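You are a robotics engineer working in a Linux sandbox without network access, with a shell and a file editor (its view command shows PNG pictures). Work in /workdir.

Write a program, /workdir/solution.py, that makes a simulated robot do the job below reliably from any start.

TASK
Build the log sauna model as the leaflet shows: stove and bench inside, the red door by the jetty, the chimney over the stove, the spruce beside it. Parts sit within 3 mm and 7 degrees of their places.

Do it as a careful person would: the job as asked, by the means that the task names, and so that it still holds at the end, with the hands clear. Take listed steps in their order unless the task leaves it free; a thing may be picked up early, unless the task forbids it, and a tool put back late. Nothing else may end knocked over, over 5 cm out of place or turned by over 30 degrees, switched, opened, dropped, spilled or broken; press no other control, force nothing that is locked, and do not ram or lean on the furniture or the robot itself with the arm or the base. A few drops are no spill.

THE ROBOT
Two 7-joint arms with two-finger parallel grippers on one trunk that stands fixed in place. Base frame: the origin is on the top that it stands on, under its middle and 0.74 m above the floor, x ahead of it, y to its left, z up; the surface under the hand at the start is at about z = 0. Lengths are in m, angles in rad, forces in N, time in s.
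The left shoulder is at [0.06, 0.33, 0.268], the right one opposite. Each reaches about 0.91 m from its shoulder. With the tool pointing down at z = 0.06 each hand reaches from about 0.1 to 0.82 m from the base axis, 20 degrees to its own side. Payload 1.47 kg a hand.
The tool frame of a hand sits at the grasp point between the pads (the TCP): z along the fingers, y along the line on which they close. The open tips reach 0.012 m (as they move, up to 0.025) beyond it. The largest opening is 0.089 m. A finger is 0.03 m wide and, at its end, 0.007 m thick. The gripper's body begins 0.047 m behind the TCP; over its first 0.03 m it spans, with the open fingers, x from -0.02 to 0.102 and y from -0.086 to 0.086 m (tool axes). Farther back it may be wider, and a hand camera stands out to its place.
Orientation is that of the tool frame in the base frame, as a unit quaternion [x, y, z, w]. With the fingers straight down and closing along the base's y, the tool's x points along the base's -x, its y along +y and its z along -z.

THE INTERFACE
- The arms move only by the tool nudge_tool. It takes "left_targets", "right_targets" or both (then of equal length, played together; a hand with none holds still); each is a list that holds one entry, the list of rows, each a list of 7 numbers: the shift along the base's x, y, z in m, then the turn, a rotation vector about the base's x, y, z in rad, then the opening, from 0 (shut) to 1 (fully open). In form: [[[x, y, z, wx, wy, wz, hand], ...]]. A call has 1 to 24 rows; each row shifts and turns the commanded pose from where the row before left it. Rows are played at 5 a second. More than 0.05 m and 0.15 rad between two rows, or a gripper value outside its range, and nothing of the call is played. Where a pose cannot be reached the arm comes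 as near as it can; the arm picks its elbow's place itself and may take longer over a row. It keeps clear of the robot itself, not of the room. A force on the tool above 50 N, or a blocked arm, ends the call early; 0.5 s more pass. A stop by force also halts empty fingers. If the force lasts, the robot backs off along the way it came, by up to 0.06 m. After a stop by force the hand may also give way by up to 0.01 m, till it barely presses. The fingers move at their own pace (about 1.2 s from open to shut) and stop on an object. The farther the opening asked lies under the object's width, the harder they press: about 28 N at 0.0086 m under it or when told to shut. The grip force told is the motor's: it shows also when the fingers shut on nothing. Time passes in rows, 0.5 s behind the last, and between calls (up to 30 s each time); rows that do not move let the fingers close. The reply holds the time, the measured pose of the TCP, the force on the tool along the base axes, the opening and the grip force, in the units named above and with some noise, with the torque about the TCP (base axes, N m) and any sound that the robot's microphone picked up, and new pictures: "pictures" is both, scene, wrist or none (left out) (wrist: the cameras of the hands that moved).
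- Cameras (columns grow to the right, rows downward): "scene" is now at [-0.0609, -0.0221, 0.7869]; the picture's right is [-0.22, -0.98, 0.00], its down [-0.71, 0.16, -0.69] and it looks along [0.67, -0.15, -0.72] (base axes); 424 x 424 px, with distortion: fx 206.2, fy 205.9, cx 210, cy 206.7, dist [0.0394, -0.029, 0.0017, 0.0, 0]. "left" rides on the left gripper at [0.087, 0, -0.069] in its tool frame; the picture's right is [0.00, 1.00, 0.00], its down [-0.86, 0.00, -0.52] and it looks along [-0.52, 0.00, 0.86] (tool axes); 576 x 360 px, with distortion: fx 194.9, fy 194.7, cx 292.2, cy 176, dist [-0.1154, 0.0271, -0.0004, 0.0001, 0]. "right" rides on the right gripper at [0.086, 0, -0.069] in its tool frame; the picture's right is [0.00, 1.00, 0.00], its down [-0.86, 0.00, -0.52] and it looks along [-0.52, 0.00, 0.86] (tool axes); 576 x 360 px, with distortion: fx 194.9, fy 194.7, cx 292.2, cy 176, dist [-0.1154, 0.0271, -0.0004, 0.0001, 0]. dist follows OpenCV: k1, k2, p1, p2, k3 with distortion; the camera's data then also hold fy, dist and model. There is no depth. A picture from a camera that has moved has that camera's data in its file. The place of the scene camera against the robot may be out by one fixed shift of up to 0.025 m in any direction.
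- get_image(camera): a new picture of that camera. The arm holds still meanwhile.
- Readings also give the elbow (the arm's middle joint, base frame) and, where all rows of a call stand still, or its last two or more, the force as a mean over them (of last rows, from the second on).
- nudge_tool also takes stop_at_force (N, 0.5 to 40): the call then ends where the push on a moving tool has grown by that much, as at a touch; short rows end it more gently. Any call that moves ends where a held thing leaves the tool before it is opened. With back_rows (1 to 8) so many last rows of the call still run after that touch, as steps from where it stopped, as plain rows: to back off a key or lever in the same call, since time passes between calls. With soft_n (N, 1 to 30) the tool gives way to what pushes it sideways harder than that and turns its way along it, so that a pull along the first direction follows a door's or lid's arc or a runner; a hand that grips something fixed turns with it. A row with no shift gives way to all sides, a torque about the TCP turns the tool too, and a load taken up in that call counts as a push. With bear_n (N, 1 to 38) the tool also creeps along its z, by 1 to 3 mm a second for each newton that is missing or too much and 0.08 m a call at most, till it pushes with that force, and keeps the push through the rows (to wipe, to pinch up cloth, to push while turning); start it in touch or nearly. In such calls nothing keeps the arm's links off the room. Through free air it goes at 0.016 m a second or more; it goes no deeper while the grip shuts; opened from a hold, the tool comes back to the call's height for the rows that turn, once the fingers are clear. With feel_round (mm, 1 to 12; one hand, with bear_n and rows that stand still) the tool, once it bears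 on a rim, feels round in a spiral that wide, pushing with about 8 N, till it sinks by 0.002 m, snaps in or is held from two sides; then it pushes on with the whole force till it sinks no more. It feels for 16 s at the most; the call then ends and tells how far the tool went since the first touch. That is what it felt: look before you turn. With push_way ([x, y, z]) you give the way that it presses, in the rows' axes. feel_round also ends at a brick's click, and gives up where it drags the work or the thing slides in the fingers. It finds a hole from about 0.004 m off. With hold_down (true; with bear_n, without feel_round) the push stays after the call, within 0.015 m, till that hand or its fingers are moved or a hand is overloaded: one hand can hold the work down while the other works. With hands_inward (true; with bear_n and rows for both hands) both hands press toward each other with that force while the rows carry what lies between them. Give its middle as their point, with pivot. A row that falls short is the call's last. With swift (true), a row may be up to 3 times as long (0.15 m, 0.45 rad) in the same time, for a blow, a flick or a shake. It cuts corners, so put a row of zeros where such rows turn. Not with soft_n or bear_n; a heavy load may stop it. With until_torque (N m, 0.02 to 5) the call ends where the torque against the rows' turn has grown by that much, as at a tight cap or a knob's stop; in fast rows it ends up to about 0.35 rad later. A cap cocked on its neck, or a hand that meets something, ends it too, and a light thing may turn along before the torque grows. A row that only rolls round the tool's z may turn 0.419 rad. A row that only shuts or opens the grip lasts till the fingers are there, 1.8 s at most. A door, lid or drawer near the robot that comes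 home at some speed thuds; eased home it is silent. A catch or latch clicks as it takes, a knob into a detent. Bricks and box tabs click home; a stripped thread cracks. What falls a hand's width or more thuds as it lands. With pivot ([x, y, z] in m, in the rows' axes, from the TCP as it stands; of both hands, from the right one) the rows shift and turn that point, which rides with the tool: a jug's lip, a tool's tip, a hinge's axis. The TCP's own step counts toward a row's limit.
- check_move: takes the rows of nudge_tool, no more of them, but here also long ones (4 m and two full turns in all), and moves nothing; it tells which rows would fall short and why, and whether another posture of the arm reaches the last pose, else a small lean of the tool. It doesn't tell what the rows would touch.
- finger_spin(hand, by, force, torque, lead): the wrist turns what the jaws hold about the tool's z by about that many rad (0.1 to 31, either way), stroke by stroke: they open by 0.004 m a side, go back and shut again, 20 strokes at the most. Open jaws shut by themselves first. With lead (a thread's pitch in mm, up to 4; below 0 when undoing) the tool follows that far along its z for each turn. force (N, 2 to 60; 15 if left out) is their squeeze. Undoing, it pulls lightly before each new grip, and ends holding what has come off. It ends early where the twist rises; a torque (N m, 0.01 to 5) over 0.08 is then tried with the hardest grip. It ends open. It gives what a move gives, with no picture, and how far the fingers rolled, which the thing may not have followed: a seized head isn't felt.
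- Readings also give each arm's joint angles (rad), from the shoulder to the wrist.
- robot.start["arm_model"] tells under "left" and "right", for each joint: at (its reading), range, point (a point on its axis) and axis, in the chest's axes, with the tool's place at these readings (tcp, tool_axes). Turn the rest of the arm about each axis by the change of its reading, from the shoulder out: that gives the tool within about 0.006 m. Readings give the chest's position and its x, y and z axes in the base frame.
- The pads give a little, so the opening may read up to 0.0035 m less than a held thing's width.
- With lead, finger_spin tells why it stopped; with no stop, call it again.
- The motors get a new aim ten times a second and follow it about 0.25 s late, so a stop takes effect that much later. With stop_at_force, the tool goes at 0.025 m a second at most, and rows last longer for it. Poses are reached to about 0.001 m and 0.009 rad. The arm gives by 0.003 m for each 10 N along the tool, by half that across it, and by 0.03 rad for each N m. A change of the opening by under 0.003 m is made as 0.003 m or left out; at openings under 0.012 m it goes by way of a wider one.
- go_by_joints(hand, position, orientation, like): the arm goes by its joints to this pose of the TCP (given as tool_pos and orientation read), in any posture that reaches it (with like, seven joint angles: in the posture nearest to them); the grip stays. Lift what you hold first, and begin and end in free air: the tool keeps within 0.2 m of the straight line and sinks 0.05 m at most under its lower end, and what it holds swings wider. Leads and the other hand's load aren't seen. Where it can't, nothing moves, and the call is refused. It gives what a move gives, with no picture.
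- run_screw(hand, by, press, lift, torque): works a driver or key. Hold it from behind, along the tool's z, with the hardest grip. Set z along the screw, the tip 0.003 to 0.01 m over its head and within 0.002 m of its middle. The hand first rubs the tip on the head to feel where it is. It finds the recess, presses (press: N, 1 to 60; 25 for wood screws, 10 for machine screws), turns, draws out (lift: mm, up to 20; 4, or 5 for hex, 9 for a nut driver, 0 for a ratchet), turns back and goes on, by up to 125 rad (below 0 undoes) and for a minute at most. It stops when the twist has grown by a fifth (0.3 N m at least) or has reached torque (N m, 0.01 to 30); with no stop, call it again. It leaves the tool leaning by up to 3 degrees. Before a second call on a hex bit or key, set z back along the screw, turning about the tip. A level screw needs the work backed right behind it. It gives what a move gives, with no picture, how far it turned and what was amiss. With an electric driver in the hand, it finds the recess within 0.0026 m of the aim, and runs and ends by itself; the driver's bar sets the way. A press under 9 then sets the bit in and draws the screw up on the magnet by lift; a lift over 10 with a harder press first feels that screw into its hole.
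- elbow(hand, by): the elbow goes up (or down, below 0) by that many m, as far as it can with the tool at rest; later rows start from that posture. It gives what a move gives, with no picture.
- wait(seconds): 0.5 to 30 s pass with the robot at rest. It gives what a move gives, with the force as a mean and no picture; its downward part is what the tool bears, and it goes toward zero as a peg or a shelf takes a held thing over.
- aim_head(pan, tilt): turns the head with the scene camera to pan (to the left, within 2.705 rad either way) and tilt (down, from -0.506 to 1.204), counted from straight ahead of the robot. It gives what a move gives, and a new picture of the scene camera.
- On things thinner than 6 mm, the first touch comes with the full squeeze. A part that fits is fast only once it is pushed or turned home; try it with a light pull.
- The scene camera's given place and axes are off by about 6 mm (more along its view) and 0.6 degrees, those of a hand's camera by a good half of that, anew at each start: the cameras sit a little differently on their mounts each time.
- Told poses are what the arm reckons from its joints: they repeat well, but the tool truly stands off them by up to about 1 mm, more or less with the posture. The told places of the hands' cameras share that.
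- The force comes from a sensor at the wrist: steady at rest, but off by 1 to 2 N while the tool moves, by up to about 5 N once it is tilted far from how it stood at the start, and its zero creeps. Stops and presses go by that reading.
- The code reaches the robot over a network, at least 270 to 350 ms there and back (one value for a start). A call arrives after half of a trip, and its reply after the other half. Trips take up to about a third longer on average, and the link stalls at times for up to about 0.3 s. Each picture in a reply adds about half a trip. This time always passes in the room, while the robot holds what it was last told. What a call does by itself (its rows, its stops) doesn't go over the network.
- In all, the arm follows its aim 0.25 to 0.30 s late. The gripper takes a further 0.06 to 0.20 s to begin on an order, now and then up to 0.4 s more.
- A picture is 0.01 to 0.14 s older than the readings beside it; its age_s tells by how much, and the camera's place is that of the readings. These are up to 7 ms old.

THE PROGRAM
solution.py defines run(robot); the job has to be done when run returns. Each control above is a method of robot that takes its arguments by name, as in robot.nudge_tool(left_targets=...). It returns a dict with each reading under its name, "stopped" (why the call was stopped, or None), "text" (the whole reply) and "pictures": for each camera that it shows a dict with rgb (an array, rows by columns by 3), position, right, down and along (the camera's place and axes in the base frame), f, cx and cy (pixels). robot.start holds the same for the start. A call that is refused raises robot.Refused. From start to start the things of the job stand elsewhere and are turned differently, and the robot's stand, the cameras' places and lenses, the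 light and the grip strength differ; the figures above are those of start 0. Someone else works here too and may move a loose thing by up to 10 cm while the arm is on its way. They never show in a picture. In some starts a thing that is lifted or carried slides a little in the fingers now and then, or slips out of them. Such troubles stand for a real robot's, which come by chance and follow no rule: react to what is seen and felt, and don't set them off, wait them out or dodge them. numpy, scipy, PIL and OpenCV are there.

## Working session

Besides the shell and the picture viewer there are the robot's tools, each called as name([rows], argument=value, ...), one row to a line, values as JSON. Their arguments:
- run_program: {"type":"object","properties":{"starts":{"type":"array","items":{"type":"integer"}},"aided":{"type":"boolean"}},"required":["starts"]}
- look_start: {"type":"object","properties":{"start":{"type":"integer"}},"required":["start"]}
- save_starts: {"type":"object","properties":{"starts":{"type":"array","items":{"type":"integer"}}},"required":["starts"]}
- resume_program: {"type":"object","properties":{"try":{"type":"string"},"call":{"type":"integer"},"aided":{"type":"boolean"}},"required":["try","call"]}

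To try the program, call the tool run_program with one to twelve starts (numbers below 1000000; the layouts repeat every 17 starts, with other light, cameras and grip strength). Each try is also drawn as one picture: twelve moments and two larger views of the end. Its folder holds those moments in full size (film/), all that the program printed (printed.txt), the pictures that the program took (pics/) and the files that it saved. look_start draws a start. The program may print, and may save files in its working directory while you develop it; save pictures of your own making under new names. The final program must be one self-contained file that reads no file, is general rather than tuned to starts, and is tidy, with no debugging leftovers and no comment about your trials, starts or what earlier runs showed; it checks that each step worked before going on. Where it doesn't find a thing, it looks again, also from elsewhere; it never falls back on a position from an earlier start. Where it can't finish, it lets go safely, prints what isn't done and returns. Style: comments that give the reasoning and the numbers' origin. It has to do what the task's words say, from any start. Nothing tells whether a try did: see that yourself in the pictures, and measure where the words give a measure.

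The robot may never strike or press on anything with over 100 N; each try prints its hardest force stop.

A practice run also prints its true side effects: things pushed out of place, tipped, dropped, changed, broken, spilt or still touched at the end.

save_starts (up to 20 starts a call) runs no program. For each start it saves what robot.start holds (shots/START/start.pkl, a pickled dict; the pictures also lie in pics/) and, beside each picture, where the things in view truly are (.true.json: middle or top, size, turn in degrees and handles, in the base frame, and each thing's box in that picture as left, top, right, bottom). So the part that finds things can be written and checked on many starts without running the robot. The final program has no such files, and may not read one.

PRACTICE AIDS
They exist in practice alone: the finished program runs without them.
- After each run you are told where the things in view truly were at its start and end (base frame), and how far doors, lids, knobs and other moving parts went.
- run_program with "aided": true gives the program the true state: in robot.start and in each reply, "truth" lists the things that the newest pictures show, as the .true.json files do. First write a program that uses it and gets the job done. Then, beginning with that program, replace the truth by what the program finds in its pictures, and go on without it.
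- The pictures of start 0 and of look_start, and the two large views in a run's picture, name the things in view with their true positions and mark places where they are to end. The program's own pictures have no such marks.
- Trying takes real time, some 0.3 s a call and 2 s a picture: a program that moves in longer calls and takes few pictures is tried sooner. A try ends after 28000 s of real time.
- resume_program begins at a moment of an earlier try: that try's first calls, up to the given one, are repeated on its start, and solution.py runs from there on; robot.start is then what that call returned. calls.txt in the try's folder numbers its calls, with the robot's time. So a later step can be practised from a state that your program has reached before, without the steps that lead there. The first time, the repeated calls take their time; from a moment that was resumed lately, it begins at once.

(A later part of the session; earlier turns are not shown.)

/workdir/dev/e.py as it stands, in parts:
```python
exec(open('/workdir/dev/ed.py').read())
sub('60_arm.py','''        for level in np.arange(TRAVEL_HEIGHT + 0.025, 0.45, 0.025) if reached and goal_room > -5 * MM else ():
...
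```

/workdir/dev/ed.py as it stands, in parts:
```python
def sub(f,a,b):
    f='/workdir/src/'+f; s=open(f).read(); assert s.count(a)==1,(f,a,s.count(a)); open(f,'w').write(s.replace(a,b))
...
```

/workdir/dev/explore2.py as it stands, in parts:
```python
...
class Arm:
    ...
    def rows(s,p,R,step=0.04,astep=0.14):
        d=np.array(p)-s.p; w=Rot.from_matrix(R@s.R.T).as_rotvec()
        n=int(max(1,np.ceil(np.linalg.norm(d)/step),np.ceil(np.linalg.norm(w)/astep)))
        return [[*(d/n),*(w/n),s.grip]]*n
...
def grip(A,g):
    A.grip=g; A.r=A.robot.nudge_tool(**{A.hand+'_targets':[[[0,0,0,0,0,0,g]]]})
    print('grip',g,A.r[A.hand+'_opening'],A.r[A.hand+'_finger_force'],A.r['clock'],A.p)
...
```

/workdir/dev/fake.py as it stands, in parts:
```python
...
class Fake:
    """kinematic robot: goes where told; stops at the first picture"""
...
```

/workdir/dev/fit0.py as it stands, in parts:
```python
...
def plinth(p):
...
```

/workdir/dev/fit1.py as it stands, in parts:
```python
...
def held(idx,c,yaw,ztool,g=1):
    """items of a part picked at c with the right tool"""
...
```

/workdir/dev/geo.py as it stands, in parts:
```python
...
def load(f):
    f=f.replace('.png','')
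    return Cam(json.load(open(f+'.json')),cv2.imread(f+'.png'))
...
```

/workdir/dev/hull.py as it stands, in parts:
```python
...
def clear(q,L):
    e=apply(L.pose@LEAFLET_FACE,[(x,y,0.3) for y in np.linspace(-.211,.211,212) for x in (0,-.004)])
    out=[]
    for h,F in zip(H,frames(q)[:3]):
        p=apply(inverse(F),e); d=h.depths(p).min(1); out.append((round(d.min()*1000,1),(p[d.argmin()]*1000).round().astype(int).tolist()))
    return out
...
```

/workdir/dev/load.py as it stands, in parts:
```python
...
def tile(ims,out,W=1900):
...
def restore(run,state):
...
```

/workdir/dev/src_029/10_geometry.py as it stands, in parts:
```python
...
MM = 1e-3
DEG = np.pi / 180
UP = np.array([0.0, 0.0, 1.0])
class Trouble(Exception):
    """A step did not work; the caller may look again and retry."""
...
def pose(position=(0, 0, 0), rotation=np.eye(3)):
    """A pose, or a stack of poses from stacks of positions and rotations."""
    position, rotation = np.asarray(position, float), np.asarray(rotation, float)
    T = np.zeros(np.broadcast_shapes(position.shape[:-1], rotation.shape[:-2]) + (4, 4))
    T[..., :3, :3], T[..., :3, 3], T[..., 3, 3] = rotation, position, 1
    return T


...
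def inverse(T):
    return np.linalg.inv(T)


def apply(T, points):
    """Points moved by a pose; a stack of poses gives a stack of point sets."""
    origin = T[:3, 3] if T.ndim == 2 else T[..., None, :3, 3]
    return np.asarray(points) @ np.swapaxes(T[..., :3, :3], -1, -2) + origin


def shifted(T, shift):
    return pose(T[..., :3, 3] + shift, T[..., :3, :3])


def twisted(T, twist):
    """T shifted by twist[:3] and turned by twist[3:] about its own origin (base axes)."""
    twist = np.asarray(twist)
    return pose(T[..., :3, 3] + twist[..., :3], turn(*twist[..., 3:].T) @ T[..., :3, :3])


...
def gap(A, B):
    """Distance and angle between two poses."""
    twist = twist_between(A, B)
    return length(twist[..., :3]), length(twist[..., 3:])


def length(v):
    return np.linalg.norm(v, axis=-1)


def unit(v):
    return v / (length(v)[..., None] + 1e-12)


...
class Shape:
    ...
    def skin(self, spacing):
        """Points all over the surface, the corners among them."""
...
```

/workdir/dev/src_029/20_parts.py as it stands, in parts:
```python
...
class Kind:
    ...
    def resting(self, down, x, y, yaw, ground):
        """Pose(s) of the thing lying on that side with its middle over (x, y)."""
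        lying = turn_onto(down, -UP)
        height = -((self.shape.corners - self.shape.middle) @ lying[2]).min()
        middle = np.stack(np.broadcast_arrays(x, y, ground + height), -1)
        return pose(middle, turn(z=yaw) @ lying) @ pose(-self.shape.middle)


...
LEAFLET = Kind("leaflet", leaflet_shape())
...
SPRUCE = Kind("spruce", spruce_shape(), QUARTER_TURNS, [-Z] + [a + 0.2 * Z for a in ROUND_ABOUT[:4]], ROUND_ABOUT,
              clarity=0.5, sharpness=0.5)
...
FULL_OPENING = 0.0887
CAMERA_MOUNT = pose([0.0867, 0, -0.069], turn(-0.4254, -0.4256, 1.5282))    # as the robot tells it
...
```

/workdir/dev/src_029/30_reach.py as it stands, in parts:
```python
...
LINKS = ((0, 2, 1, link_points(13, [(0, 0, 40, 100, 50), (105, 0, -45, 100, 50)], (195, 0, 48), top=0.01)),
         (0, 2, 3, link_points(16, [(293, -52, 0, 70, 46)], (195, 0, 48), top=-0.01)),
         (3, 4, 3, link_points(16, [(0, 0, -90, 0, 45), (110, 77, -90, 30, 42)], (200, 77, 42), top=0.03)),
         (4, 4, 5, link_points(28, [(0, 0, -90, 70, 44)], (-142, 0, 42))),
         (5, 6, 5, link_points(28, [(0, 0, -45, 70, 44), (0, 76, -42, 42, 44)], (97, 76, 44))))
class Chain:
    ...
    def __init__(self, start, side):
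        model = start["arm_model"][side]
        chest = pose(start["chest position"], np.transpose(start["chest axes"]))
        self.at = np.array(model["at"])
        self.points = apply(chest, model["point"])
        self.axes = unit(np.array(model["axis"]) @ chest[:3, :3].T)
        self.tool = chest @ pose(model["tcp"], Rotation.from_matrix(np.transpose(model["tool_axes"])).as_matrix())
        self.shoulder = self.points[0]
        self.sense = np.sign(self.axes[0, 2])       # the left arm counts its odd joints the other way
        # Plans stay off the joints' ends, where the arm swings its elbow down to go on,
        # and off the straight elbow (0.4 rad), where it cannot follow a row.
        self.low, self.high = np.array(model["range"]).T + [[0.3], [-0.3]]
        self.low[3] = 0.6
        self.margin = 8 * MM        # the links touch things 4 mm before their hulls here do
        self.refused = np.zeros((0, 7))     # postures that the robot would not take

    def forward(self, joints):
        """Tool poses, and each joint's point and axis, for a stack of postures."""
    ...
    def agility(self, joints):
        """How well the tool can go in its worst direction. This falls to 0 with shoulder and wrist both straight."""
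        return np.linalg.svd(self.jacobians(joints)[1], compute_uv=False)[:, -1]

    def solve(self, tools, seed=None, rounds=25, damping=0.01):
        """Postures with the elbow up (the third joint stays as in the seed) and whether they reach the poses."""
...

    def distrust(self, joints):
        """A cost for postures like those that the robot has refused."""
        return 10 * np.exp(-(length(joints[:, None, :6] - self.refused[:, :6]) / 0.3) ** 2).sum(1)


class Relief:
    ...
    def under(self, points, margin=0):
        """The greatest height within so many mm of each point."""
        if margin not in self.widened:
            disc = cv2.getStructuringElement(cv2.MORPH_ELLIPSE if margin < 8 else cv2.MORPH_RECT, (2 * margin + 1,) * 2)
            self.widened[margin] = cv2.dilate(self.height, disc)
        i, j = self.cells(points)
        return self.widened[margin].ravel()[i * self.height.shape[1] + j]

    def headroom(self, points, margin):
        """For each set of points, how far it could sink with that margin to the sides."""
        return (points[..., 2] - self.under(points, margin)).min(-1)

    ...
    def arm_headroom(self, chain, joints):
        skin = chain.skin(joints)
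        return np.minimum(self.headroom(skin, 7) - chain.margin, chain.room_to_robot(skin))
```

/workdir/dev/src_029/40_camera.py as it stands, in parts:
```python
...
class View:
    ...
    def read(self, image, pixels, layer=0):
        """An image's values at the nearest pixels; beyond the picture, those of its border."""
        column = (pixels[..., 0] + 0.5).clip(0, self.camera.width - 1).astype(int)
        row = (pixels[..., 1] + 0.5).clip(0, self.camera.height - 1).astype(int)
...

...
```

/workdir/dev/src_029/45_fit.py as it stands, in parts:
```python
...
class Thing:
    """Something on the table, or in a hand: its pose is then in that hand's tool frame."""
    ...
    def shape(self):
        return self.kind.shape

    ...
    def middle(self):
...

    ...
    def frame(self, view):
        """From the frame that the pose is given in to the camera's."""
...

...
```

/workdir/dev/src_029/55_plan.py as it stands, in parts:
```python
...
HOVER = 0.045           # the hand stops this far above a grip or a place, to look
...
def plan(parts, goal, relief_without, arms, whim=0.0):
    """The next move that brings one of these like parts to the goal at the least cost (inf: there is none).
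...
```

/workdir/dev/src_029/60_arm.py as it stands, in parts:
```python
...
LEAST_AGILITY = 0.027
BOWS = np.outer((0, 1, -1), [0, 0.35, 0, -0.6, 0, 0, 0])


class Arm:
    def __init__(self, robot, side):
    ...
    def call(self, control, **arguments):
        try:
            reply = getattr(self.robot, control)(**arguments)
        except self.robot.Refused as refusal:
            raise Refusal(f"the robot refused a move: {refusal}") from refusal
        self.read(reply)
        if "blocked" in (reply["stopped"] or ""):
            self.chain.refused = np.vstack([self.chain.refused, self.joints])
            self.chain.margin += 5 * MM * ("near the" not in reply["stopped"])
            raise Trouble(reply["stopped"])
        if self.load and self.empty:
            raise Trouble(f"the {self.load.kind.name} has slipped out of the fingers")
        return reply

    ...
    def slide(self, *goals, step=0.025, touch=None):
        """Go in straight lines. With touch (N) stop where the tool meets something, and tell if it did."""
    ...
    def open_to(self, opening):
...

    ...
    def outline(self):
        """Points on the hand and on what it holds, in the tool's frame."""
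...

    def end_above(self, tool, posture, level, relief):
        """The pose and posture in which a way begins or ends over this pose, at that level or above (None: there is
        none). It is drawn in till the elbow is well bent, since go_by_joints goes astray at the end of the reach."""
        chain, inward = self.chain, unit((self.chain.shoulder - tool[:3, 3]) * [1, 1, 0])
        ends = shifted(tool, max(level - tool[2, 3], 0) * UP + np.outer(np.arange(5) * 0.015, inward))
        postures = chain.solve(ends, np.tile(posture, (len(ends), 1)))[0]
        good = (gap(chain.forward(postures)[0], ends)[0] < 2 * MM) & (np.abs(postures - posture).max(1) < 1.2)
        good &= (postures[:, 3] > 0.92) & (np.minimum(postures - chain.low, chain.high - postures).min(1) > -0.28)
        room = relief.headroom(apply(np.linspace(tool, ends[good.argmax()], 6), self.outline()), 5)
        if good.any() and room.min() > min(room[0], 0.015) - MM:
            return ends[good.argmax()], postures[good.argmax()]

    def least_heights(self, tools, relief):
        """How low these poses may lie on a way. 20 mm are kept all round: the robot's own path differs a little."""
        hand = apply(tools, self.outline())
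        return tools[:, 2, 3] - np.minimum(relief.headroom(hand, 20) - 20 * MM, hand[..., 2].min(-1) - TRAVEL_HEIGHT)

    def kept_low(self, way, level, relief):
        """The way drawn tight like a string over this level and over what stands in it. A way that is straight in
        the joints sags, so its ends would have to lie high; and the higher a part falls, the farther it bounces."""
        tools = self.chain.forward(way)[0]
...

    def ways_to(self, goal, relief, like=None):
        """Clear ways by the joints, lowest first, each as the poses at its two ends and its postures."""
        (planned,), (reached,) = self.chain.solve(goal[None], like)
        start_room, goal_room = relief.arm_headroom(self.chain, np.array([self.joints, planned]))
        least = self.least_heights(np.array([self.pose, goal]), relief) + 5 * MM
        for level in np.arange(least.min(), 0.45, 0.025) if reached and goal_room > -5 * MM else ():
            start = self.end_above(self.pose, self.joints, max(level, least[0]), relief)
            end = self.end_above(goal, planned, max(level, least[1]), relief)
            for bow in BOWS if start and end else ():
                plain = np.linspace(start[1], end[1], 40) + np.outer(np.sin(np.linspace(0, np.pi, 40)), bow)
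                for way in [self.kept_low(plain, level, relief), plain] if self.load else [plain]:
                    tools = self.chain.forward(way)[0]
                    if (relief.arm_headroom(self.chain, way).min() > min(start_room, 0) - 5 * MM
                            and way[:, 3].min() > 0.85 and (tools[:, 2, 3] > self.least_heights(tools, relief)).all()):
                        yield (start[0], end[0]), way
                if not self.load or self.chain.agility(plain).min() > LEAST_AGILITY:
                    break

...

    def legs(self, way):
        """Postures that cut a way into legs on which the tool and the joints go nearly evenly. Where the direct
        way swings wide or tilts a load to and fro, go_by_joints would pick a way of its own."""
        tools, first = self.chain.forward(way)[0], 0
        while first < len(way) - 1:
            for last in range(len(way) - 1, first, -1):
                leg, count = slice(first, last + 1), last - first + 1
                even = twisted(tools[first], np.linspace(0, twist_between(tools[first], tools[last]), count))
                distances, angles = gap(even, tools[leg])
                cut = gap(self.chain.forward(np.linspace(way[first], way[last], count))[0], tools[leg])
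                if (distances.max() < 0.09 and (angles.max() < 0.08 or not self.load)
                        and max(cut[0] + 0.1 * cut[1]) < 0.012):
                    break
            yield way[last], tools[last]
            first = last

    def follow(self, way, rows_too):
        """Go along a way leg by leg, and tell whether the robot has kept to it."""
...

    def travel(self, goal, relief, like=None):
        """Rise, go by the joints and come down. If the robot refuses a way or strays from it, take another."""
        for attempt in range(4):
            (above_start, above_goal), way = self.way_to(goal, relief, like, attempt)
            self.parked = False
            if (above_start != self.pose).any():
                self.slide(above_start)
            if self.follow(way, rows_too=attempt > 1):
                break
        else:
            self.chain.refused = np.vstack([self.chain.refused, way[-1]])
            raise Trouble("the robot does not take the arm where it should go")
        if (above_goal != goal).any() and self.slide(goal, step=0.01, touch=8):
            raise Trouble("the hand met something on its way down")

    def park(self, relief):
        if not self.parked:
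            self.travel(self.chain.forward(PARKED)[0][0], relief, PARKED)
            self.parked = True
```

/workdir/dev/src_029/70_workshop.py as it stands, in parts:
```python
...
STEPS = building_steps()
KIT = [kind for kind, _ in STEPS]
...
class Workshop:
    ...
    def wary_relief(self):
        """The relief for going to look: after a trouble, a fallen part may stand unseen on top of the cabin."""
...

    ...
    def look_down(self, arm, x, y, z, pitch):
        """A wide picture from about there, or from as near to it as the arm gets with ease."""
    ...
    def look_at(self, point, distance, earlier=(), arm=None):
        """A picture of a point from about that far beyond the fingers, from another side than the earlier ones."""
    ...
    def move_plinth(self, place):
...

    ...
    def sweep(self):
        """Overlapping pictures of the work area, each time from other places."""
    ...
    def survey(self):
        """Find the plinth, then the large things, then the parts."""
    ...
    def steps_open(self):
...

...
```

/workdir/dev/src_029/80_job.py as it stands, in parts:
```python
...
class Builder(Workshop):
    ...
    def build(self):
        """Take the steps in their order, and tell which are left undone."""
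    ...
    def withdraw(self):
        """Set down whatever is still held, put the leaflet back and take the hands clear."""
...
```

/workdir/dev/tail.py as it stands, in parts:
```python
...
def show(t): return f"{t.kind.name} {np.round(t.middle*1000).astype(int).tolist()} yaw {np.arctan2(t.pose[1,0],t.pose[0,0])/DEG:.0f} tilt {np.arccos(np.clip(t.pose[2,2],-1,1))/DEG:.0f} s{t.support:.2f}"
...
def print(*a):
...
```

```bash
cd /workdir && cat > dev/t9.py <<'E'
exec(open('/workdir/dev/load.py').read())
import json
fs=[f for f in sorted(glob.glob('/workdir/runs/029_start104/pics/*.json'),key=lambda f:int(os.path.basename(f).split('_')[0]))]
print(len(fs))
for f in fs[-100:]:
    d=json.load(open(f)); R=np.array([d['right'],d['down'],d['along']]).T
    T=pose(d['position'],R)@inverse(CAMERA_MOUNT)
    print(os.path.basename(f)[:-5],(T[:3,3]*1000).round().astype(int),T[:3,2].round(2),end=' | ')
E
OMP_NUM_THREADS=1 python dev/t9.py
```

```text
176
373_right [ 651 -731   82] [-0. -0. -1.] | 380_right [ 650 -731   82] [-0. -0. -1.] | 385_right [ 511 -407  124] [-0. -0. -1.] | 393_right [ 512 -405  124] [-0. -0. -1.] | 398_left [ 459 -170  330] [ 0.13 -0.07 -0.99] | 401_left [ 530 -351  133] [ 0.32 -0.46 -0.83] | 406_left [ 539 -330  119] [ 0.44 -0.65 -0.62] | 410_left [ 496 -352  111] [ 0.44 -0.65 -0.62] | 417_right [ 573 -701   82] [-0. -0. -1.] | 425_right [ 574 -702   82] [-0.01 -0.   -1.  ] | 431_right [ 553 -101  293] [-0.16  0.82 -0.55] | 436_left [473 -70 327] [ 0.3  -0.48 -0.82] | 448_left [477  16  73] [ 0.  0. -1.] | 456_left [477  16  73] [ 0.  0. -1.] | 464_right [448  16  72] [-0.01 -0.   -1.  ] | 472_right [446  14  72] [-0.01 -0.01 -1.  ] | 476_right [ 632 -437  124] [-0. -0. -1.] | 484_right [ 632 -439  123] [-0. -0. -1.] | 487_right [ 670 -217   82] [ 0.01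 -0.01 -1.  ] | 494_right [ 668 -216   82] [ 0.01 -0.   -1.  ] | 498_right [ 559 -464  136] [-0. -0. -1.] | 506_right [ 561 -463  134] [-0. -0. -1.] | 509_right [ 449 -217   83] [-0. -0. -1.] | 516_right [ 448 -216   82] [ 0.  0. -1.] | 519_right [ 582 -382  134] [ 0.01 -0.   -1.  ] | 528_right [ 583 -381  133] [ 0. -0. -1.] | 531_right [ 468 -678  101] [ 0. -0. -1.] | 538_right [ 468 -678  101] [-0. -0. -1.] | 541_right [ 511 -408  162] [-0.  0. -1.] | 549_right [ 512 -408  162] [-0.  0. -1.] | 552_right [ 423 -678   86] [-0. -0. -1.] | 560_right [ 422 -677   85] [-0. -0. -1.] | 563_right [ 631 -439  149] [-0. -0. -1.] | 571_right [ 632 -439  146] [-0.    0.01 -1.  ] | 573_right [ 468 -869  125] [ 0. -0. -1.] | 580_right [ 469 -868  125] [-0.  0. -1.] | 584_right [ 572 -424  188] [-0.  0. -1.] | 593_right [ 572 -422  186] [-0. -0. -1.] | 596_right [ 404 -262  113] [-0. -0. -1.] | 603_right [ 405 -260  114] [ 0.01  0.   -1.  ] | 606_right [ 605 -432  223] [ 0. -0. -1.] | 614_right [ 606 -430  222] [ 0.01 -0.   -1.  ] | 617_right [ 397 -161   99] [-0.15 -0.2  -0.97] | 625_right [ 396 -161   99] [-0.15 -0.21 -0.97] | 629_right [452  15  91] [-0.25 -0.   -0.97] | 637_right [452  16  90] [-0.25 -0.   -0.97] | 641_right [449  12  90] [-0.01  0.25 -0.97] | 648_right [450  12  90] [-0.    0.26 -0.97] | 652_right [448  11  91] [-0.    0.25 -0.97] | 661_right [449  13  90] [-0.    0.24 -0.97] | 665_right [448  13  89] [ 0.    0.27 -0.96] | 672_right [449  12  89] [ 0.01  0.26 -0.96] | 676_right [448  12  91] [ 0.    0.26 -0.97] | 684_right [449  12  89] [ 0.    0.26 -0.97] | 687_right [ 519 -151  330] [ 0.15  0.02 -0.99] | 689_right [ 519 -421  330] [ 0.15 -0.01 -0.99] | 692_right [ 381 -788  190] [-0. -0. -1.] | 694_right [ 559 -772  210] [ 0.37 -0.14 -0.92] | 696_right [ 449 -657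  190] [ 0.  0. -1.] | 698_right [ 559 -542  210] [ 0.38 -0.08 -0.92] | 702_right [ 450 -426  189] [-0.    0.01 -1.  ] | 706_right [ 560 -311  210] [ 0.39  0.01 -0.92] | 708_right [ 449 -197  190] [ 0. -0. -1.] | 710_right [559 -83 210] [ 0.38  0.09 -0.92] | 712_right [450  33 190] [ 0. -0. -1.] | 714_right [430  -4 106] [ 0. -0. -1.] | 716_right [471   5 107] [ 0. -0. -1.] | 720_right [414  18 102] [ 0.22  0.2  -0.96] | 724_right [449  11  89] [ 0.01  0.25 -0.97] | 731_right [450  12  90] [-0.    0.26 -0.97] | 735_right [449  12  91] [-0.01  0.25 -0.97] | 743_right [448  11  90] [ 0.    0.25 -0.97] | 747_right [444  15  89] [ 0.26  0.01 -0.97] | 754_right [444  16  90] [ 0.26  0.01 -0.97] | 759_right [445  17  91] [ 0.22 -0.12 -0.97] | 767_right [445  18  90] [ 0.22 -0.12 -0.97] | 770_right [ 520 -151  330] [ 0.15  0.03 -0.99] | 772_right [ 520 -421  330] [ 0.15 -0.01 -0.99] | 774_right [ 452 -836  210] [ 0.35 -0.17 -0.92] | 776_right [ 378 -765  190] [ 0.  0. -1.] | 778_right [ 559 -747  210] [ 0.37 -0.13 -0.92] | 780_right [ 450 -632  190] [-0.  0. -1.] | 783_right [ 561 -515  210] [ 0.39 -0.07 -0.92] | 787_right [ 450 -401  190] [-0.  0. -1.] | 791_right [ 560 -286  210] [ 0.39  0.02 -0.92] | 793_right [ 450 -171  191] [-0. -0. -1.] | 796_right [559 -57 210] [ 0.38  0.09 -0.92] | 799_right [421  24 106] [ 0.22  0.2  -0.96] | 802_right [438  -8 107] [ 0.01  0.   -1.  ] | 809_left [447  47 135] [ 0.23 -0.19 -0.95] | 816_right [461  14  87] [-0.25  0.05 -0.97] | 824_right [460  15  86] [-0.26  0.04 -0.96] | 828_right [460  20  89] [-0.24 -0.09 -0.97] | 841_right [447  16 105] [-0.  0. -1.] | 845_right [455  -3 121] [ 0. -0. -1.] | 847_right [419  24 123] [ 0.22  0.2  -0.95] | 852_right [ 469 -567  220] [ 0. -0. -1.] | 854_right [ 469 -767  220] [-0. -0. -1.] | 871_right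 [ 470 -374  220] [-0. -0. -1.] | 873_right [ 470 -574  220] [-0. -0. -1.] | 
```

```bash
cd /workdir && ls runs/021_start36 | grep state | tail -4; cat > dev/t9.py <<'E'
exec(open('/workdir/dev/fake.py').read())
run='021_start36'
S=sorted(glob.glob(f'/workdir/runs/{run}/state*.pkl'))
j=restore(run,int(S[-1][-8:-4])); j.leaflet=next(t for t in j.fixtures if t.kind is LEAFLET)
print([show(t) for t in j.loose], show(j.leaflet), show(j.plinth), len(j.built), [show(t) for t in j.unseen])
sp=j.loose[0]
for xy in (None,(0.449,0.018)):
    if xy: sp.pose=SPRUCE.resting(-Z,*xy,-24*DEG,0)
    m=plan([sp],j.plinth.pose@STEPS[16][1],j.relief,j.arms)
    arm=m.arm; tool=sp.pose@m.frame@m.grip.tool
    print(m.cost,m.final,arm.side,tool[:3,2],(m.place@m.grip.tool)[:3,2],(m.place@m.grip.tool)[:3,3])
    up=shifted(tool,HOVER*UP); arm.joints=arm.chain.solve(up[None])[0][0]; arm.told=up; arm.offset[:]=0; arm.opening=m.grip.width
    L=Thing(SPRUCE,inverse(m.grip.tool),held=True); arm.load=L
    relief=j.relief(sp); t=m.place@m.grip.tool
    room=relief.headroom(apply(t,arm.outline()),8); goal=shifted(t,max(HOVER,0.02-room)*UP)
    self=arm
    (planned,), (reached,) = self.chain.solve(goal[None])
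    start_room, goal_room = relief.arm_headroom(self.chain, np.array([self.joints, planned]))
    least = self.least_heights(np.array([self.pose, goal]), relief) + 5 * MM
    print(self.side,goal[:3,3],planned,reached,start_room,goal_room,least)
    for level in np.arange(least.min(), 0.45, 0.025):
        start = self.end_above(self.pose, self.joints, max(level, least[0]), relief)
        end = self.end_above(goal, planned, max(level, least[1]), relief)
        if start and end:
            way=np.linspace(start[1], end[1], 40); tools=self.chain.forward(way)[0]
            print(round(level,3),end[0][:3,3],relief.arm_headroom(self.chain, way).min().round(3),way[:,3].min().round(2),(tools[:, 2, 3] - self.least_heights(tools, relief)).min().round(3))
        else: print(level,bool(start),bool(end))
    print(len(list(arm.ways_to(goal,relief))))
    arm.load=None
E
OMP_NUM_THREADS=1 python dev/t9.py
```

```text
state0523.pkl
state0545.pkl
state0588.pkl
state0599.pkl
['spruce [395, -161, 42] yaw 53 tilt 0'] leaflet [216, -716, 130] yaw -10 tilt 0 plinth [589, -442, 15] yaw -15 tilt 0 16 ['obstacle [475, 559, 75] yaw 0 tilt 0']
4.118925056942628 True right [-0.156 -0.204 -0.966] [-0.25   0.067 -0.966] [ 0.688 -0.437  0.058]
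right [ 0.688 -0.437  0.103] [-0.169  1.017 -0.019  0.823  0.037  1.563  0.075] True 0.17093271017074585 0.16776660084724426 [0.135 0.2  ]
0.1352643130388425 True False
0.1602643130388425 True False
0.1852643130388425 True False
0.2102643130388425 True False
0.2352643130388425 True False
0.26026431303884245 True False
0.2852643130388425 True False
0.3102643130388425 True False
0.33526431303884247 True False
0.36026431303884243 True False
0.38526431303884245 True False
0.4102643130388424 True False
0.43526431303884244 True False
0
4.12083139229648 True right [-0.236  0.105 -0.966] [-0.25   0.067 -0.966] [ 0.688 -0.437  0.058]
right [ 0.688 -0.437  0.103] [-0.169  1.017 -0.019  0.823  0.037  1.563  0.075] True 0.1616523563861847 0.16776660084724426 [0.135 0.2  ]
0.13523807747686817 True False
0.16023807747686816 True False
0.18523807747686816 True False
0.21023807747686815 True False
0.23523807747686815 True False
0.2602380774768681 True False
0.28523807747686813 True False
0.31023807747686816 True False
0.3352380774768681 True False
0.3602380774768681 True False
0.3852380774768681 True False
0.4102380774768681 True False
0.4352380774768681 True False
0
```

```bash
cd /workdir && cat > dev/t9.py <<'E'
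exec(open('/workdir/dev/fake.py').read())
st=pickle.load(open('/workdir/shots/100/start.pkl','rb'))
r=Fake(st); b=Builder(r)
try: b.survey()
except (Stop,Trouble) as e: print(repr(e))
arm=b.right; relief=b.wary_relief()
way=np.linspace(arm.joints,[ 0.386,-0.071,0,1.869,-0.032,1.197,0.209],12)
sk=arm.chain.skin(way); h=sk[...,2]-relief.under(sk,7)-arm.chain.margin
ends=np.cumsum([len(l[3]) for l in LINKS])
for q,s,x in zip(way,sk,h): print(q[:4].round(2),x.min().round(3),np.searchsorted(ends,x.argmin(),'right'),s[x.argmin()].round(3))
E
OMP_NUM_THREADS=1 python dev/t9.py; grep -h "leaflet" runs/02[1-8]*/log.txt | grep -v "slide_leaflet\|back\| leaflet leaflet" | awk '{print $4,$5,$6,$7,$8}' | sort | uniq | head -50
```

```text
Trouble('there is no clear way for the arm')
[-0.59  0.21 -0.71  1.87] -0.009 0 [ 0.156 -0.274  0.264]
[-0.5   0.19 -0.64  1.87] 0.016 0 [ 0.155 -0.268  0.289]
[-0.42  0.16 -0.58  1.87] 0.056 0 [ 0.154 -0.262  0.329]
[-0.33  0.13 -0.52  1.87] 0.205 1 [ 0.154 -0.328  0.478]
[-0.24  0.11 -0.45  1.87] 0.208 1 [ 0.155 -0.341  0.481]
[-0.15  0.08 -0.39  1.87] 0.219 1 [ 0.156 -0.313  0.492]
[-0.06  0.06 -0.32  1.87] 0.223 1 [ 0.154 -0.314  0.496]
[ 0.03  0.03 -0.26  1.87] 0.232 0 [ 0.07 -0.29  0.22]
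[ 0.12  0.01 -0.19  1.87] 0.232 0 [ 0.068 -0.289  0.22 ]
[ 0.21 -0.02 -0.13  1.87] 0.232 0 [ 0.047 -0.292  0.22 ]
[ 0.3  -0.05 -0.06  1.87] 0.232 0 [ 0.045 -0.293  0.22 ]
[ 0.39 -0.07  0.    1.87] 0.232 0 [ 0.043 -0.294  0.22 ]
[185, -714, 130] yaw -11
[185, -715, 130] yaw -11
[195, -713, 130] yaw -12
[206, -718, 130] yaw -10
[207, -715, 130] yaw -10
[238, -203, 130] yaw -2
[243, 94, 130] yaw 3
[244, -171, 130] yaw 2
[244, -172, 130] yaw 2
[244, -530, 130] yaw 2
[245, -149, 130] yaw 3
[245, -151, 130] yaw 4
[246, -185, 130] yaw 4
[246, -186, 130] yaw 4
[246, -187, 130] yaw 4
[246, -401, 130] yaw 1
[246, -402, 130] yaw 1
[246, -509, 130] yaw 1
[247, -403, 130] yaw 1
[248, -509, 130] yaw 1
[249, -507, 130] yaw 3
[250, -132, 130] yaw 3
[250, -504, 130] yaw 3
[253, -184, 130] yaw 1
[253, -490, 130] yaw -3
[255, -452, 130] yaw 3
[256, -451, 130] yaw 3
[256, -491, 130] yaw -2
[257, -448, 130] yaw 2
[257, -449, 130] yaw 2
[257, -450, 130] yaw 3
[257, -479, 130] yaw -5
[260, -536, 130] yaw 0
[260, -536, 130] yaw 1
[264, -481, 130] yaw -3
[265, -521, 130] yaw -1
```

save_starts(starts=[1000,1001,1002,1003,1004,1005,1006,1007,1008,1009,1010,1011,1012,1013,1014,1015,1016,1017,1018,1019])

```text
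shots/1000: start.pkl, pics/000_scene.true.json, pics/000_right.true.json, pics/000_left.true.json
shots/1001: start.pkl, pics/000_scene.true.json, pics/000_right.true.json, pics/000_left.true.json
shots/1002: start.pkl, pics/000_scene.true.json, pics/000_right.true.json, pics/000_left.true.json
shots/1003: start.pkl, pics/000_scene.true.json, pics/000_right.true.json, pics/000_left.true.json
shots/1004: start.pkl, pics/000_scene.true.json, pics/000_right.true.json, pics/000_left.true.json
shots/1005: start.pkl, pics/000_scene.true.json, pics/000_right.true.json, pics/000_left.true.json
shots/1006: start.pkl, pics/000_scene.true.json, pics/000_right.true.json, pics/000_left.true.json
shots/1007: start.pkl, pics/000_scene.true.json, pics/000_right.true.json, pics/000_left.true.json
shots/1008: start.pkl, pics/000_scene.true.json, pics/000_right.true.json, pics/000_left.true.json
shots/1009: start.pkl, pics/000_scene.true.json, pics/000_right.true.json, pics/000_left.true.json
shots/1010: start.pkl, pics/000_scene.true.json, pics/000_right.true.json, pics/000_left.true.json
shots/1011: start.pkl, pics/000_scene.true.json, pics/000_right.true.json, pics/000_left.true.json
shots/1012: start.pkl, pics/000_scene.true.json, pics/000_right.true.json, pics/000_left.true.json
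shots/1013: start.pkl, pics/000_scene.true.json, pics/000_right.true.json, pics/000_left.true.json
shots/1014: start.pkl, pics/000_scene.true.json, pics/000_right.true.json, pics/000_left.true.json
shots/1015: start.pkl, pics/000_scene.true.json, pics/000_right.true.json, pics/000_left.true.json
shots/1016: start.pkl, pics/000_scene.true.json, pics/000_right.true.json, pics/000_left.true.json
shots/1017: start.pkl, pics/000_scene.true.json, pics/000_right.true.json, pics/000_left.true.json
shots/1018: start.pkl, pics/000_scene.true.json, pics/000_right.true.json, pics/000_left.true.json
shots/1019: start.pkl, pics/000_scene.true.json, pics/000_right.true.json, pics/000_left.true.json
```

```bash
cd /workdir && nproc && free -g | head -2 && cat dev/ed.py && python - <<'E'
exec(open('/workdir/dev/ed.py').read())
f='src/60_arm.py'
s=open(f).read()
a=s.index('    def end_above('); b=s.index('    def least_heights(')
s=s[:a]+'''    def end_above(self, tool, posture, level, relief):
        """The poses from this one up to where a way begins or ends, at that level or above, and the posture there
        (None: there are none). The end is drawn in till the elbow is well bent, since go_by_joints goes astray at the
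        end of the reach. If the cabin stands in that line, the hand makes part of its rise first or passes beside it."""
        chain, inward = self.chain, unit((self.chain.shoulder - tool[:3, 3]) * [1, 1, 0])
        rise = max(level - tool[2, 3], 0) * UP
        for aside, share in itertools.product((0, 0.7, -0.7, 1.5, -1.5), (0, 0.5, 1)):
            draws = np.outer(np.arange(5) * 0.015, inward + aside * np.cross(UP, inward))
            tools = shifted(tool, np.vstack([share * rise, rise + draws]))
            postures = chain.solve(tools, np.tile(posture, (len(tools), 1)))[0]
            good = (gap(chain.forward(postures)[0], tools)[0] < 2 * MM) & (np.abs(postures - posture).max(1) < 1.2)
            good &= np.minimum(postures - chain.low, chain.high - postures).min(1) > -0.28
            ends = 1 + np.flatnonzero(good[1:] & (postures[1:, 3] > 0.92))
            if len(ends) and (not share or (good[0] and postures[0, 3] > chain.low[3])):
                path = np.array([tool, tools[0], tools[ends[0]]])
                room = relief.headroom(apply(np.concatenate(np.linspace(path[:-1], path[1:], 6)), self.outline()), 5)
                if room.min() > min(room[0], 0.015) - MM:
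                    return path[np.r_[True, (path[1:] != path[:-1]).any((1, 2))]], postures[ends[0]]

'''+s[b:]
a=s.index('    def ways_to('); b=s.index('    def legs(')
s=s[:a]+'''    def ways_to(self, goal, planned, relief, bows, leeway):
        """Clear ways by the joints, lowest first, each as the poses that lead up to its two ends and its postures.
        Links that stand too near to something already may come nearer by the leeway while they leave it."""
        start_room = relief.arm_headroom(self.chain, self.joints[None])[0]
        least = self.least_heights(np.array([self.pose, goal]), relief) + 5 * MM
        for level in np.arange(least.min(), 0.45, 0.025):
            start = self.end_above(self.pose, self.joints, max(level, least[0]), relief)
            end = self.end_above(goal, planned, max(level, least[1]), relief)
            for bow in bows if start and end else ():
                plain = np.linspace(start[1], end[1], 40) + np.outer(np.sin(np.linspace(0, np.pi, 40)), bow)
                for way in [self.kept_low(plain, level, relief), plain] if self.load else [plain]:
                    tools, room = self.chain.forward(way)[0], relief.arm_headroom(self.chain, way)
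                    if ((room + leeway * np.cumprod(room < 0)).min() > min(start_room, 0) - 5 * MM
                            and way[:, 3].min() > 0.85 and (tools[:, 2, 3] > self.least_heights(tools, relief)).all()):
                        yield (start[0], end[0]), way
                if bows is BOWS and (not self.load or self.chain.agility(plain).min() > LEAST_AGILITY):
                    break

    def way_to(self, goal, relief, like, choice):
        """The best clear way, or the next best by so many places."""
        planned, reached = self.chain.solve(goal[None], like)
        if reached[0] and relief.arm_headroom(self.chain, planned)[0] > -5 * MM:
            for bows, leeway in ((BOWS, 0), (DODGES, 0), (BOWS, 0.05), (DODGES, 0.05)):
                good, poor = [], []
                for ends, way in self.ways_to(goal, planned[0], relief, bows, leeway):
                    (poor if self.load and self.chain.agility(way).min() < LEAST_AGILITY else good).append((ends, way))
                    if len(good) > choice:
                        break
                if good + poor:
                    return (good + poor)[choice % len(good + poor)]
        self.chain.shun(planned)
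        raise Trouble("there is no clear way for the arm")

'''+s[b:]
a=s.index('    def travel('); b=s.index('    def park(')
s=s[:a]+'''    def travel(self, goal, relief, like=None):
        """Rise, go by the joints and come down. If the robot refuses a way or strays from it, take another."""
        for attempt in range(4):
            (from_start, from_goal), way = self.way_to(goal, relief, like, attempt)
            self.parked = False
            for tool in from_start[1:]:
                self.slide(tool)
            if self.follow(way, rows_too=attempt > 1):
                break
        else:
            self.chain.shun(way[-1])
            raise Trouble("the robot does not take the arm where it should go")
        for tool in from_goal[-2::-1]:
            if self.slide(tool, step=0.01, touch=8):
                raise Trouble("the hand met something on its way down")

'''+s[b:]
s=s.replace('''            self.chain.refused = np.vstack([self.chain.refused, self.joints])
''','''            self.chain.shun(self.joints)
''')
s=s.replace('''BOWS = np.outer((0, 1, -1), [0, 0.35, 0, -0.6, 0, 0, 0])
''','''BOWS = np.outer((0, 1, -1), [0, 0.35, 0, -0.6, 0, 0, 0])
# Where the links would meet something on every such way: the upper arm leans back, or its bulge swings to either side.
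DODGES = np.array([[swing, lean, -swing, 0, 0, 0, 0] for lean in (0, -0.35) for swing in (0, 0.5, -0.5)])[1:]
''')
open(f,'w').write(s)
sub('src/30_reach.py','''    def distrust(self, joints):
        """A cost for postures like those that the robot has refused."""
        return 10 * np.exp(-(length(joints[:, None, :6] - self.refused[:, :6]) / 0.3) ** 2).sum(1)
''','''    def shun(self, posture):
        self.shunned = np.vstack([self.shunned, posture])

    def distrust(self, joints):
        """A cost for postures like those that the arm has failed to get to."""
        return 10 * np.exp(-(length(joints[:, None, :6] - self.shunned[:, :6]) / 0.3) ** 2).sum(1)
''')
sub('src/30_reach.py','self.refused = np.zeros((0, 7))     # postures that the robot would not take','self.shunned = np.zeros((0, 7))     # postures that the arm has failed to get to')
E
grep -n "refused\b" src/*.py; grep -n "def shifted" -A6 src/10_geometry.py; grep -n "def gap" -A6 src/10_geometry.py; grep -n "class Thing" -A32 src/*.py | cut -d- -f3- | head -60; grep -n "def best_fit" -A18 src/45_fit.py
```

```text
2
               total        used        free      shared  buff/cache   available
Mem:               3           0           3           0           0           3
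def sub(f,a,b):
    f='/workdir/src/'+f; s=open(f).read(); assert s.count(a)==1,(f,a,s.count(a)); open(f,'w').write(s.replace(a,b))
def between(f,a,b,new):
    f='/workdir/src/'+f; s=open(f).read(); assert s.count(a)==1,(f,a,s.count(a)); i=s.index(a); j=s.index(b,i+1) if b else len(s); open(f,'w').write(s[:i]+new+s[j:])
src/30_reach.py:39:        self.refused = np.zeros((0, 7))     # postures that the robot would not take
src/30_reach.py:107:        """A cost for postures like those that the robot has refused."""
src/30_reach.py:108:        return 10 * np.exp(-(length(joints[:, None, :6] - self.refused[:, :6]) / 0.3) ** 2).sum(1)
src/60_arm.py:54:            raise Refusal(f"the robot refused a move: {refusal}") from refusal
src/60_arm.py:206:                print("   refused leg", self.joints.round(2), joints.round(2))  # DEBUG
52:def shifted(T, shift):
53-    return pose(T[..., :3, 3] + shift, T[..., :3, :3])
54-
55-
56-def twisted(T, twist):
57-    """T shifted by twist[:3] and turned by twist[3:] about its own origin (base axes)."""
58-    twist = np.asarray(twist)
68:def gap(A, B):
69-    """Distance and angle between two poses."""
70-    twist = twist_between(A, B)
71-    return length(twist[..., :3]), length(twist[..., 3:])
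72-
73-
74-def length(v):
src/45_fit.py:5:class Thing:
    """Something on the table, or in a hand: its pose is then in that hand's tool frame."""

    def __init__(self, kind, place, held=False):
        self.kind, self.pose, self.held = kind, place, held
        self.support = 0.0      # how well the pictures speak for this pose
        self.examined = 0       # how often close pictures from three sides have been taken of it
        self.redness = 0.0      # of a log's middle

    @property
    def shape(self):
        return self.kind.shape

    @property
    def middle(self):
        return apply(self.pose, self.shape.middle)

    def is_under(self, points):
        return (np.abs(apply(inverse(self.pose), points)) < self.shape.high)[..., :2].all(-1)

    def frame(self, view):
        """From the frame that the pose is given in to the camera's."""
        return inverse(view.pose) @ view.tool if self.held else inverse(view.pose)

    def seen_from(self, view):
        return self.frame(view) @ self.pose


def unhidden(view, points, things):
    """Which of the points (camera frame) are in the picture and behind neither the hand nor these things."""
    seen = view.read(view.open_pixels, view.camera.project(points))
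    for thing in things:
        if seen.any():
124:def best_fit(thing, starts, doubts, views, others=(), handicaps=0.0):
125-    """Fit a thing from several poses, since an edge is easily taken for its neighbour. The fit that
126-    is borne out best, less its handicap, is kept; its share of edges borne out is returned."""
127-    fits, others = [Thing(thing.kind, start, thing.held) for start in starts], [t for t in others if t is not thing]
128-    agreed = np.array([refine({fit: doubts}, views, others, reaches=(2.5, 2, 1.5, 1.5))[fit] for fit in fits])
129-    best = np.argmax(agreed - handicaps)
130-    thing.pose = fits[best].pose
131-    return agreed[best]
132-
133-
134-def turn_right_way_round(part, views, others):
135-    """Turn a lying block end for end if it then accounts for clearly more of the pictures' edges. Their
136-    number counts here, not their share: a block whose top is taken to face away has few edges to get wrong."""
137-    middle, merits = pose(part.shape.middle), {}
138-    for place in (part.pose, twisted(part.pose @ middle, [0, 0, 0, 0, 0, np.pi]) @ inverse(middle)):
139-        fit = Thing(part.kind, place)
140-        starts = shifted(place, np.outer((0, -4 * MM, 4 * MM), place[:3, 2]))
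141-        agreed = best_fit(fit, starts, doubt(1.5, 0.5, 0.5, 3), views, others)
142-        merits[fit] = (agreed - 0.5) * sum(len(visible_edges(view, fit, others)) for view in views)Traceback (most recent call last):
  File "<stdin>", line 87, in <module>
  File "<string>", line 2, in sub
FileNotFoundError: [Errno 2] No such file or directory: '/workdir/src/src/30_reach.py'
```

```bash
cd /workdir && python - <<'E'
exec(open('/workdir/dev/ed.py').read())
sub('30_reach.py','''    def distrust(self, joints):
        """A cost for postures like those that the robot has refused."""
        return 10 * np.exp(-(length(joints[:, None, :6] - self.refused[:, :6]) / 0.3) ** 2).sum(1)
''','''    def shun(self, posture):
        self.shunned = np.vstack([self.shunned, posture])

    def distrust(self, joints):
        """A cost for postures like those that the arm has failed to get to."""
        return 10 * np.exp(-(length(joints[:, None, :6] - self.shunned[:, :6]) / 0.3) ** 2).sum(1)
''')
sub('30_reach.py','self.refused = np.zeros((0, 7))     # postures that the robot would not take','self.shunned = np.zeros((0, 7))     # postures that the arm has failed to get to')
E
cat > dev/t9.py <<'E'
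exec(open('/workdir/dev/fake.py').read())
for f in sorted(glob.glob('/workdir/shots/*/start.pkl'),key=lambda f:int(f.split('/')[-2]))+sorted(glob.glob('/workdir/runs/02[4-8]*/start.pkl')):
    st=pickle.load(open(f,'rb')); n=int(f.split('/')[-2].split('start')[-1])
    r=Fake(st); b=Builder(r); t0=time.time()
    try: b.survey()
    except (Stop,Trouble) as e: print(n,type(e).__name__[0],len(r.log),round(time.time()-t0,1),end=' | ')
E
OMP_NUM_THREADS=1 python dev/t9.py; echo; python - <<'E'
import glob,pickle,os,re
import numpy as np
for d in sorted(glob.glob('/workdir/runs/02[0-8]*')):
    S=sorted(glob.glob(d+'/state*.pkl')); n=int(d.split('start')[1])
    for s in S:
        x=pickle.load(open(s,'rb'))
        if len(x['loose'])==17: print(n%17,os.path.basename(d),s[-8:-4],end=' | '); break
E
```

```text
0 S 3 0.2 | 1 S 5 0.1 | 2 S 5 0.1 | 3 S 3 0.1 | 4 S 3 0.1 | 5 S 2 0.1 | 6 S 5 0.1 | 7 S 2 0.1 | 8 S 4 0.1 | 9 S 3 0.1 | 10 S 4 0.2 | 11 S 3 0.1 | 12 S 3 0.1 | 13 S 3 0.1 | 14 S 5 0.2 | 15 S 3 0.1 | 16 S 4 0.1 | 100 S 5 0.5 | 104 S 5 0.1 | 1000 S 4 0.2 | 1001 S 4 0.2 | 1002 S 5 0.1 | 1003 S 3 0.1 | 1004 S 4 0.1 | 1005 S 5 0.1 | 1006 S 3 0.1 | 1007 S 4 0.1 | 1008 S 2 0.1 | 1009 S 4 0.2 | 1010 S 2 0.1 | 1011 S 3 0.1 | 1012 S 2 0.1 | 1013 S 5 0.1 | 1014 S 3 0.1 | 1015 S 4 0.1 | 1016 S 3 0.1 | 1017 S 4 0.2 | 1018 S 4 0.2 | 1019 S 4 0.1 | 42 S 4 0.2 | 44 S 4 0.1 | 45 S 3 0.1 | 47 S 3 0.1 | 48 S 5 0.2 | 49 S 3 0.1 | 44 S 4 0.1 | 48 S 5 0.1 | 50 S 5 0.1 | 56 S 2 0.1 | 59 S 3 0.1 | 66 S 4 0.1 | 51 S 3 0.1 | 52 S 5 0.1 | 54 S 2 0.1 | 55 S 4 0.2 | 57 S 3 0.1 | 67 S 5 0.1 | 60 S 3 0.1 | 61 S 4 0.1 | 62 S 3 0.1 | 64 S 3 0.1 | 65 S 5 0.1 | 68 S 3 0.1 | 
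1 020_start35 0109 | 12 020_start46 0083 | 2 021_start36 0085 | 3 021_start37 0106 | 4 021_start38 0085 | 8 024_start42 0081 | 10 024_start44 0080 | 10 025_start44 0081 | 16 025_start50 0116 | 5 025_start56 0141 | 8 025_start59 0080 | 1 027_start52 0106 | 3 027_start54 0105 | 4 027_start55 0084 | 16 027_start67 0082 | 9 028_start60 0116 | 10 028_start61 0081 | 14 028_start65 0070 | 
```

```bash
cd /workdir && cat > dev/mc.py <<'E'
exec(open('/workdir/dev/load.py').read())
import traceback, collections, builtins
class Fake:
    class Refused(Exception): pass
    def __init__(s,j):
        s.ch={a.side:a.chain for a in j.arms}; s.state={}; s.n=0; s.held={'left':0,'right':0}; s.notes=[]
        for a in j.arms:
            a.offset=np.zeros(6); s.set(a.side,a.joints,a.chain.forward(a.joints[None])[0][0]); s.state[a.side+'_opening']=a.opening; s.state[a.side+'_force']=[0,0,0]; a.robot=s; a.read(s.state)
    def set(s,h,q,T):
        s.state[h+'_joint angles']=list(q); s.state[h+'_tool_pos']=list(T[:3,3]); s.state[h+'_orientation']=list(Rotation.from_matrix(T[:3,:3]).as_quat())
    def go_by_joints(s,hand,position,orientation,like):
        s.n+=1; s.set(hand,like,pose(position,Rotation.from_quat(orientation).as_matrix())); return {**s.state,'stopped':None}
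    def nudge_tool(s,pictures=None,**k):
        s.n+=1
        for h in('left','right'):
            if h+'_targets' in k:
                T=pose(s.state[h+'_tool_pos'],Rotation.from_quat(s.state[h+'_orientation']).as_matrix()); rows=k[h+'_targets'][0]; q=np.array(s.state[h+'_joint angles'])
                o=rows[-1][6]*FULL_OPENING
                if o>s.held[h]: s.held[h]=0
                s.state[h+'_opening']=max(o,s.held[h])
                if np.any(np.array(rows)[:,:6]):
                    for i,r in enumerate(rows):
                        T=twisted(T,np.array(r[:6]))
                        if i%6==5 or i==len(rows)-1: q=s.ch[h].solve(T[None],[q])[0][0]
                    c=s.ch[h]; F=c.forward(q[None])[0][0]
                    if gap(F,T)[0]>2*MM or np.minimum(q-c.low,c.high-q)[[0,1,2,4,5,6]].min()<-0.3: s.notes.append(f'short {h} {sys._getframe(4).f_code.co_name}/{sys._getframe(5).f_code.co_name} {gap(F,T)[0]*1000:.0f} {q.round(2)}')
                    s.set(h,q,T)
        return {**s.state,'stopped':None}
Arm.look=lambda a: SimpleNamespace(pose=a.pose@CAMERA_MOUNT)
_app=Arm.approach
Arm.approach=lambda a,goal,stops,way=UP,beyond=0,touch=4: _app(a,goal,stops[-1:],way,0,touch)
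def _shut(j,arm,grip): arm.robot.held[arm.side]=grip.width; arm.open_to(0); return True
Builder.shut_on=_shut
Builder.confirm=lambda j,p,v: True
Builder.see_plinth=lambda j,v: None
Builder.toward_collar=lambda j,place,v,c: place
best_fit=lambda *a,**k: 0.95
refine=lambda *a,**k: collections.defaultdict(lambda:0.9)
def see_load(arm,view):
    p=arm.load
    if RNG.random()<0.12: p.pose=shifted(p.pose,unit(-arm.pose[2,:3]*[1,0,1])*RNG.uniform(0,4*MM))
def _ex(j,part,views=()):
    views=list(views); part.examined+=1
    while len(views)<3: views.append(j.look_at(part.middle,0.06+0.4*part.shape.radius,views))
Builder.examine=_ex
def _fl(j): [j.look_down(j.right,0.47,j.leaflet.middle[1]+a,0.22,0.0) for a in (0.15,-0.05)]
Builder.find_leaflet=_fl
def _sv(j): j.sweep(); j.surveyed=True
Builder.survey=_sv
Builder.take_stock=lambda j: setattr(j,'stock_taken',True)
OUT=[]
def print(*a,**k):
    if str(a[0]).startswith('Trying'):
        tb=traceback.extract_tb(sys.exc_info()[2]); OUT.append(f"{KIT[min(J.steps_open(),default=0)].name}: {a[0][20:]} [{'/'.join(f.name for f in tb[2:-1])}]"+('' if isinstance(sys.exc_info()[1],Trouble) else ' BUG '+traceback.format_exc()[-300:]))
def bases():
    out={}
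    for d in sorted(glob.glob('/workdir/runs/02[0-8]*')):
        n=int(d.split('start')[1])
        for s in sorted(glob.glob(d+'/state*.pkl')):
            x=pickle.load(open(s,'rb'))
            if len(x['loose'])+len(x['built'])==17 and len(x['built'])<4 and 'way_back' not in x['flags'] and not any(a['load'] for a in x['arms']):
                out.setdefault(n%17,(os.path.basename(d),int(s[-8:-4]))); break
    return out
def free_spot(j,part,make):
    relief=j.relief(part)
    for _ in range(300):
        p=make(relief); pts=apply(p,part.shape.skin(6*MM)); g=relief.under(pts)
        if relief.under(pts,3).max()-g.min()<MM and -0.003<g.min()<0.011: part.pose=shifted(p,(g.min()-pts[:,2].min())*UP); return True
def scene(seed):
    global RNG,J
    RNG=np.random.default_rng(seed); B=BASES; lay=sorted(B)[seed%len(B)]
    J=j=restore(*B[lay]); j.leaflet=next((t for t in j.fixtures if t.kind is LEAFLET),None); r=Fake(j)
    for a in j.arms: a.camera.white=1 if a.camera.white is None else a.camera.white
    hard=seed>=1000
    d=np.r_[RNG.uniform(-1,1,2)*(0.012 if hard else 0.003),0]
    for t in j.fixtures[1:]+j.loose: t.pose=shifted(t.pose,d)
    j.move_plinth(twisted(j.plinth.pose,[d[0]+RNG.uniform(-1,1)*(0.012 if hard else 0.002),d[1],0,0,0,RNG.uniform(-1,1)*(8 if hard else 1)*DEG]))
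    what=[]
    for k in range(3):
        part=j.loose[RNG.integers(len(j.loose))]; y=j.plinth.middle[1]; m=part.middle
        if k==0: mk=lambda rel: twisted(part.pose,[*RNG.uniform(-.07,.07,2),0,0,0,RNG.uniform(-.5,.5)])
        else: mk=lambda rel: part.kind.resting(part.kind.downs[RNG.integers(len(part.kind.downs))],RNG.uniform(0.36,0.70),y+RNG.uniform(-.42,.4),RNG.uniform(0,7),0)
        if free_spot(j,part,mk): what.append(show(part))
    return j,r,lay,what
BASES=bases()
if __name__=='__main__':
  for seed in range(int(sys.argv[1]),int(sys.argv[2])):
    t0=time.time(); OUT.clear(); j,r,lay,what=scene(seed); j.surveyed=False
    left=j.build(); j.withdraw()
    builtins.print(seed,'lay',lay,'OK' if not left else 'FAIL '+KIT[left[0]].name,r.n,f'{time.time()-t0:.0f}s',what if left or OUT else '',dict(collections.Counter(OUT)),r.notes[:3],flush=True)
E
export OMP_NUM_THREADS=1; python -c "
import sys; sys.argv=['',0,0]
exec(open('/workdir/dev/mc.py').read()); builtins.print(BASES)"; (timeout 500 python dev/mc.py 0 3 > /tmp/mc_a.txt 2>&1 &  timeout 500 python dev/mc.py 1003 1006 > /tmp/mc_b.txt 2>&1; wait); cat /tmp/mc_a.txt /tmp/mc_b.txt | cut -c1-900
```

```text
{5: ('020_start39', 144), 9: ('020_start43', 127), 0: ('021_start34', 89), 3: ('021_start37', 106), 6: ('021_start40', 79), 7: ('021_start41', 99), 11: ('024_start45', 99), 13: ('024_start47', 108), 14: ('024_start48', 84), 15: ('024_start49', 84)}
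0 lay 0 OK 297 56s  {} []
1 lay 3 OK 314 49s  {} []
2 lay 5 OK 306 57s  {} []
1003 lay 6 OK 363 67s  {} []
1004 lay 7 OK 281 41s  {} []
1005 lay 9 OK 296 48s  {} []
```

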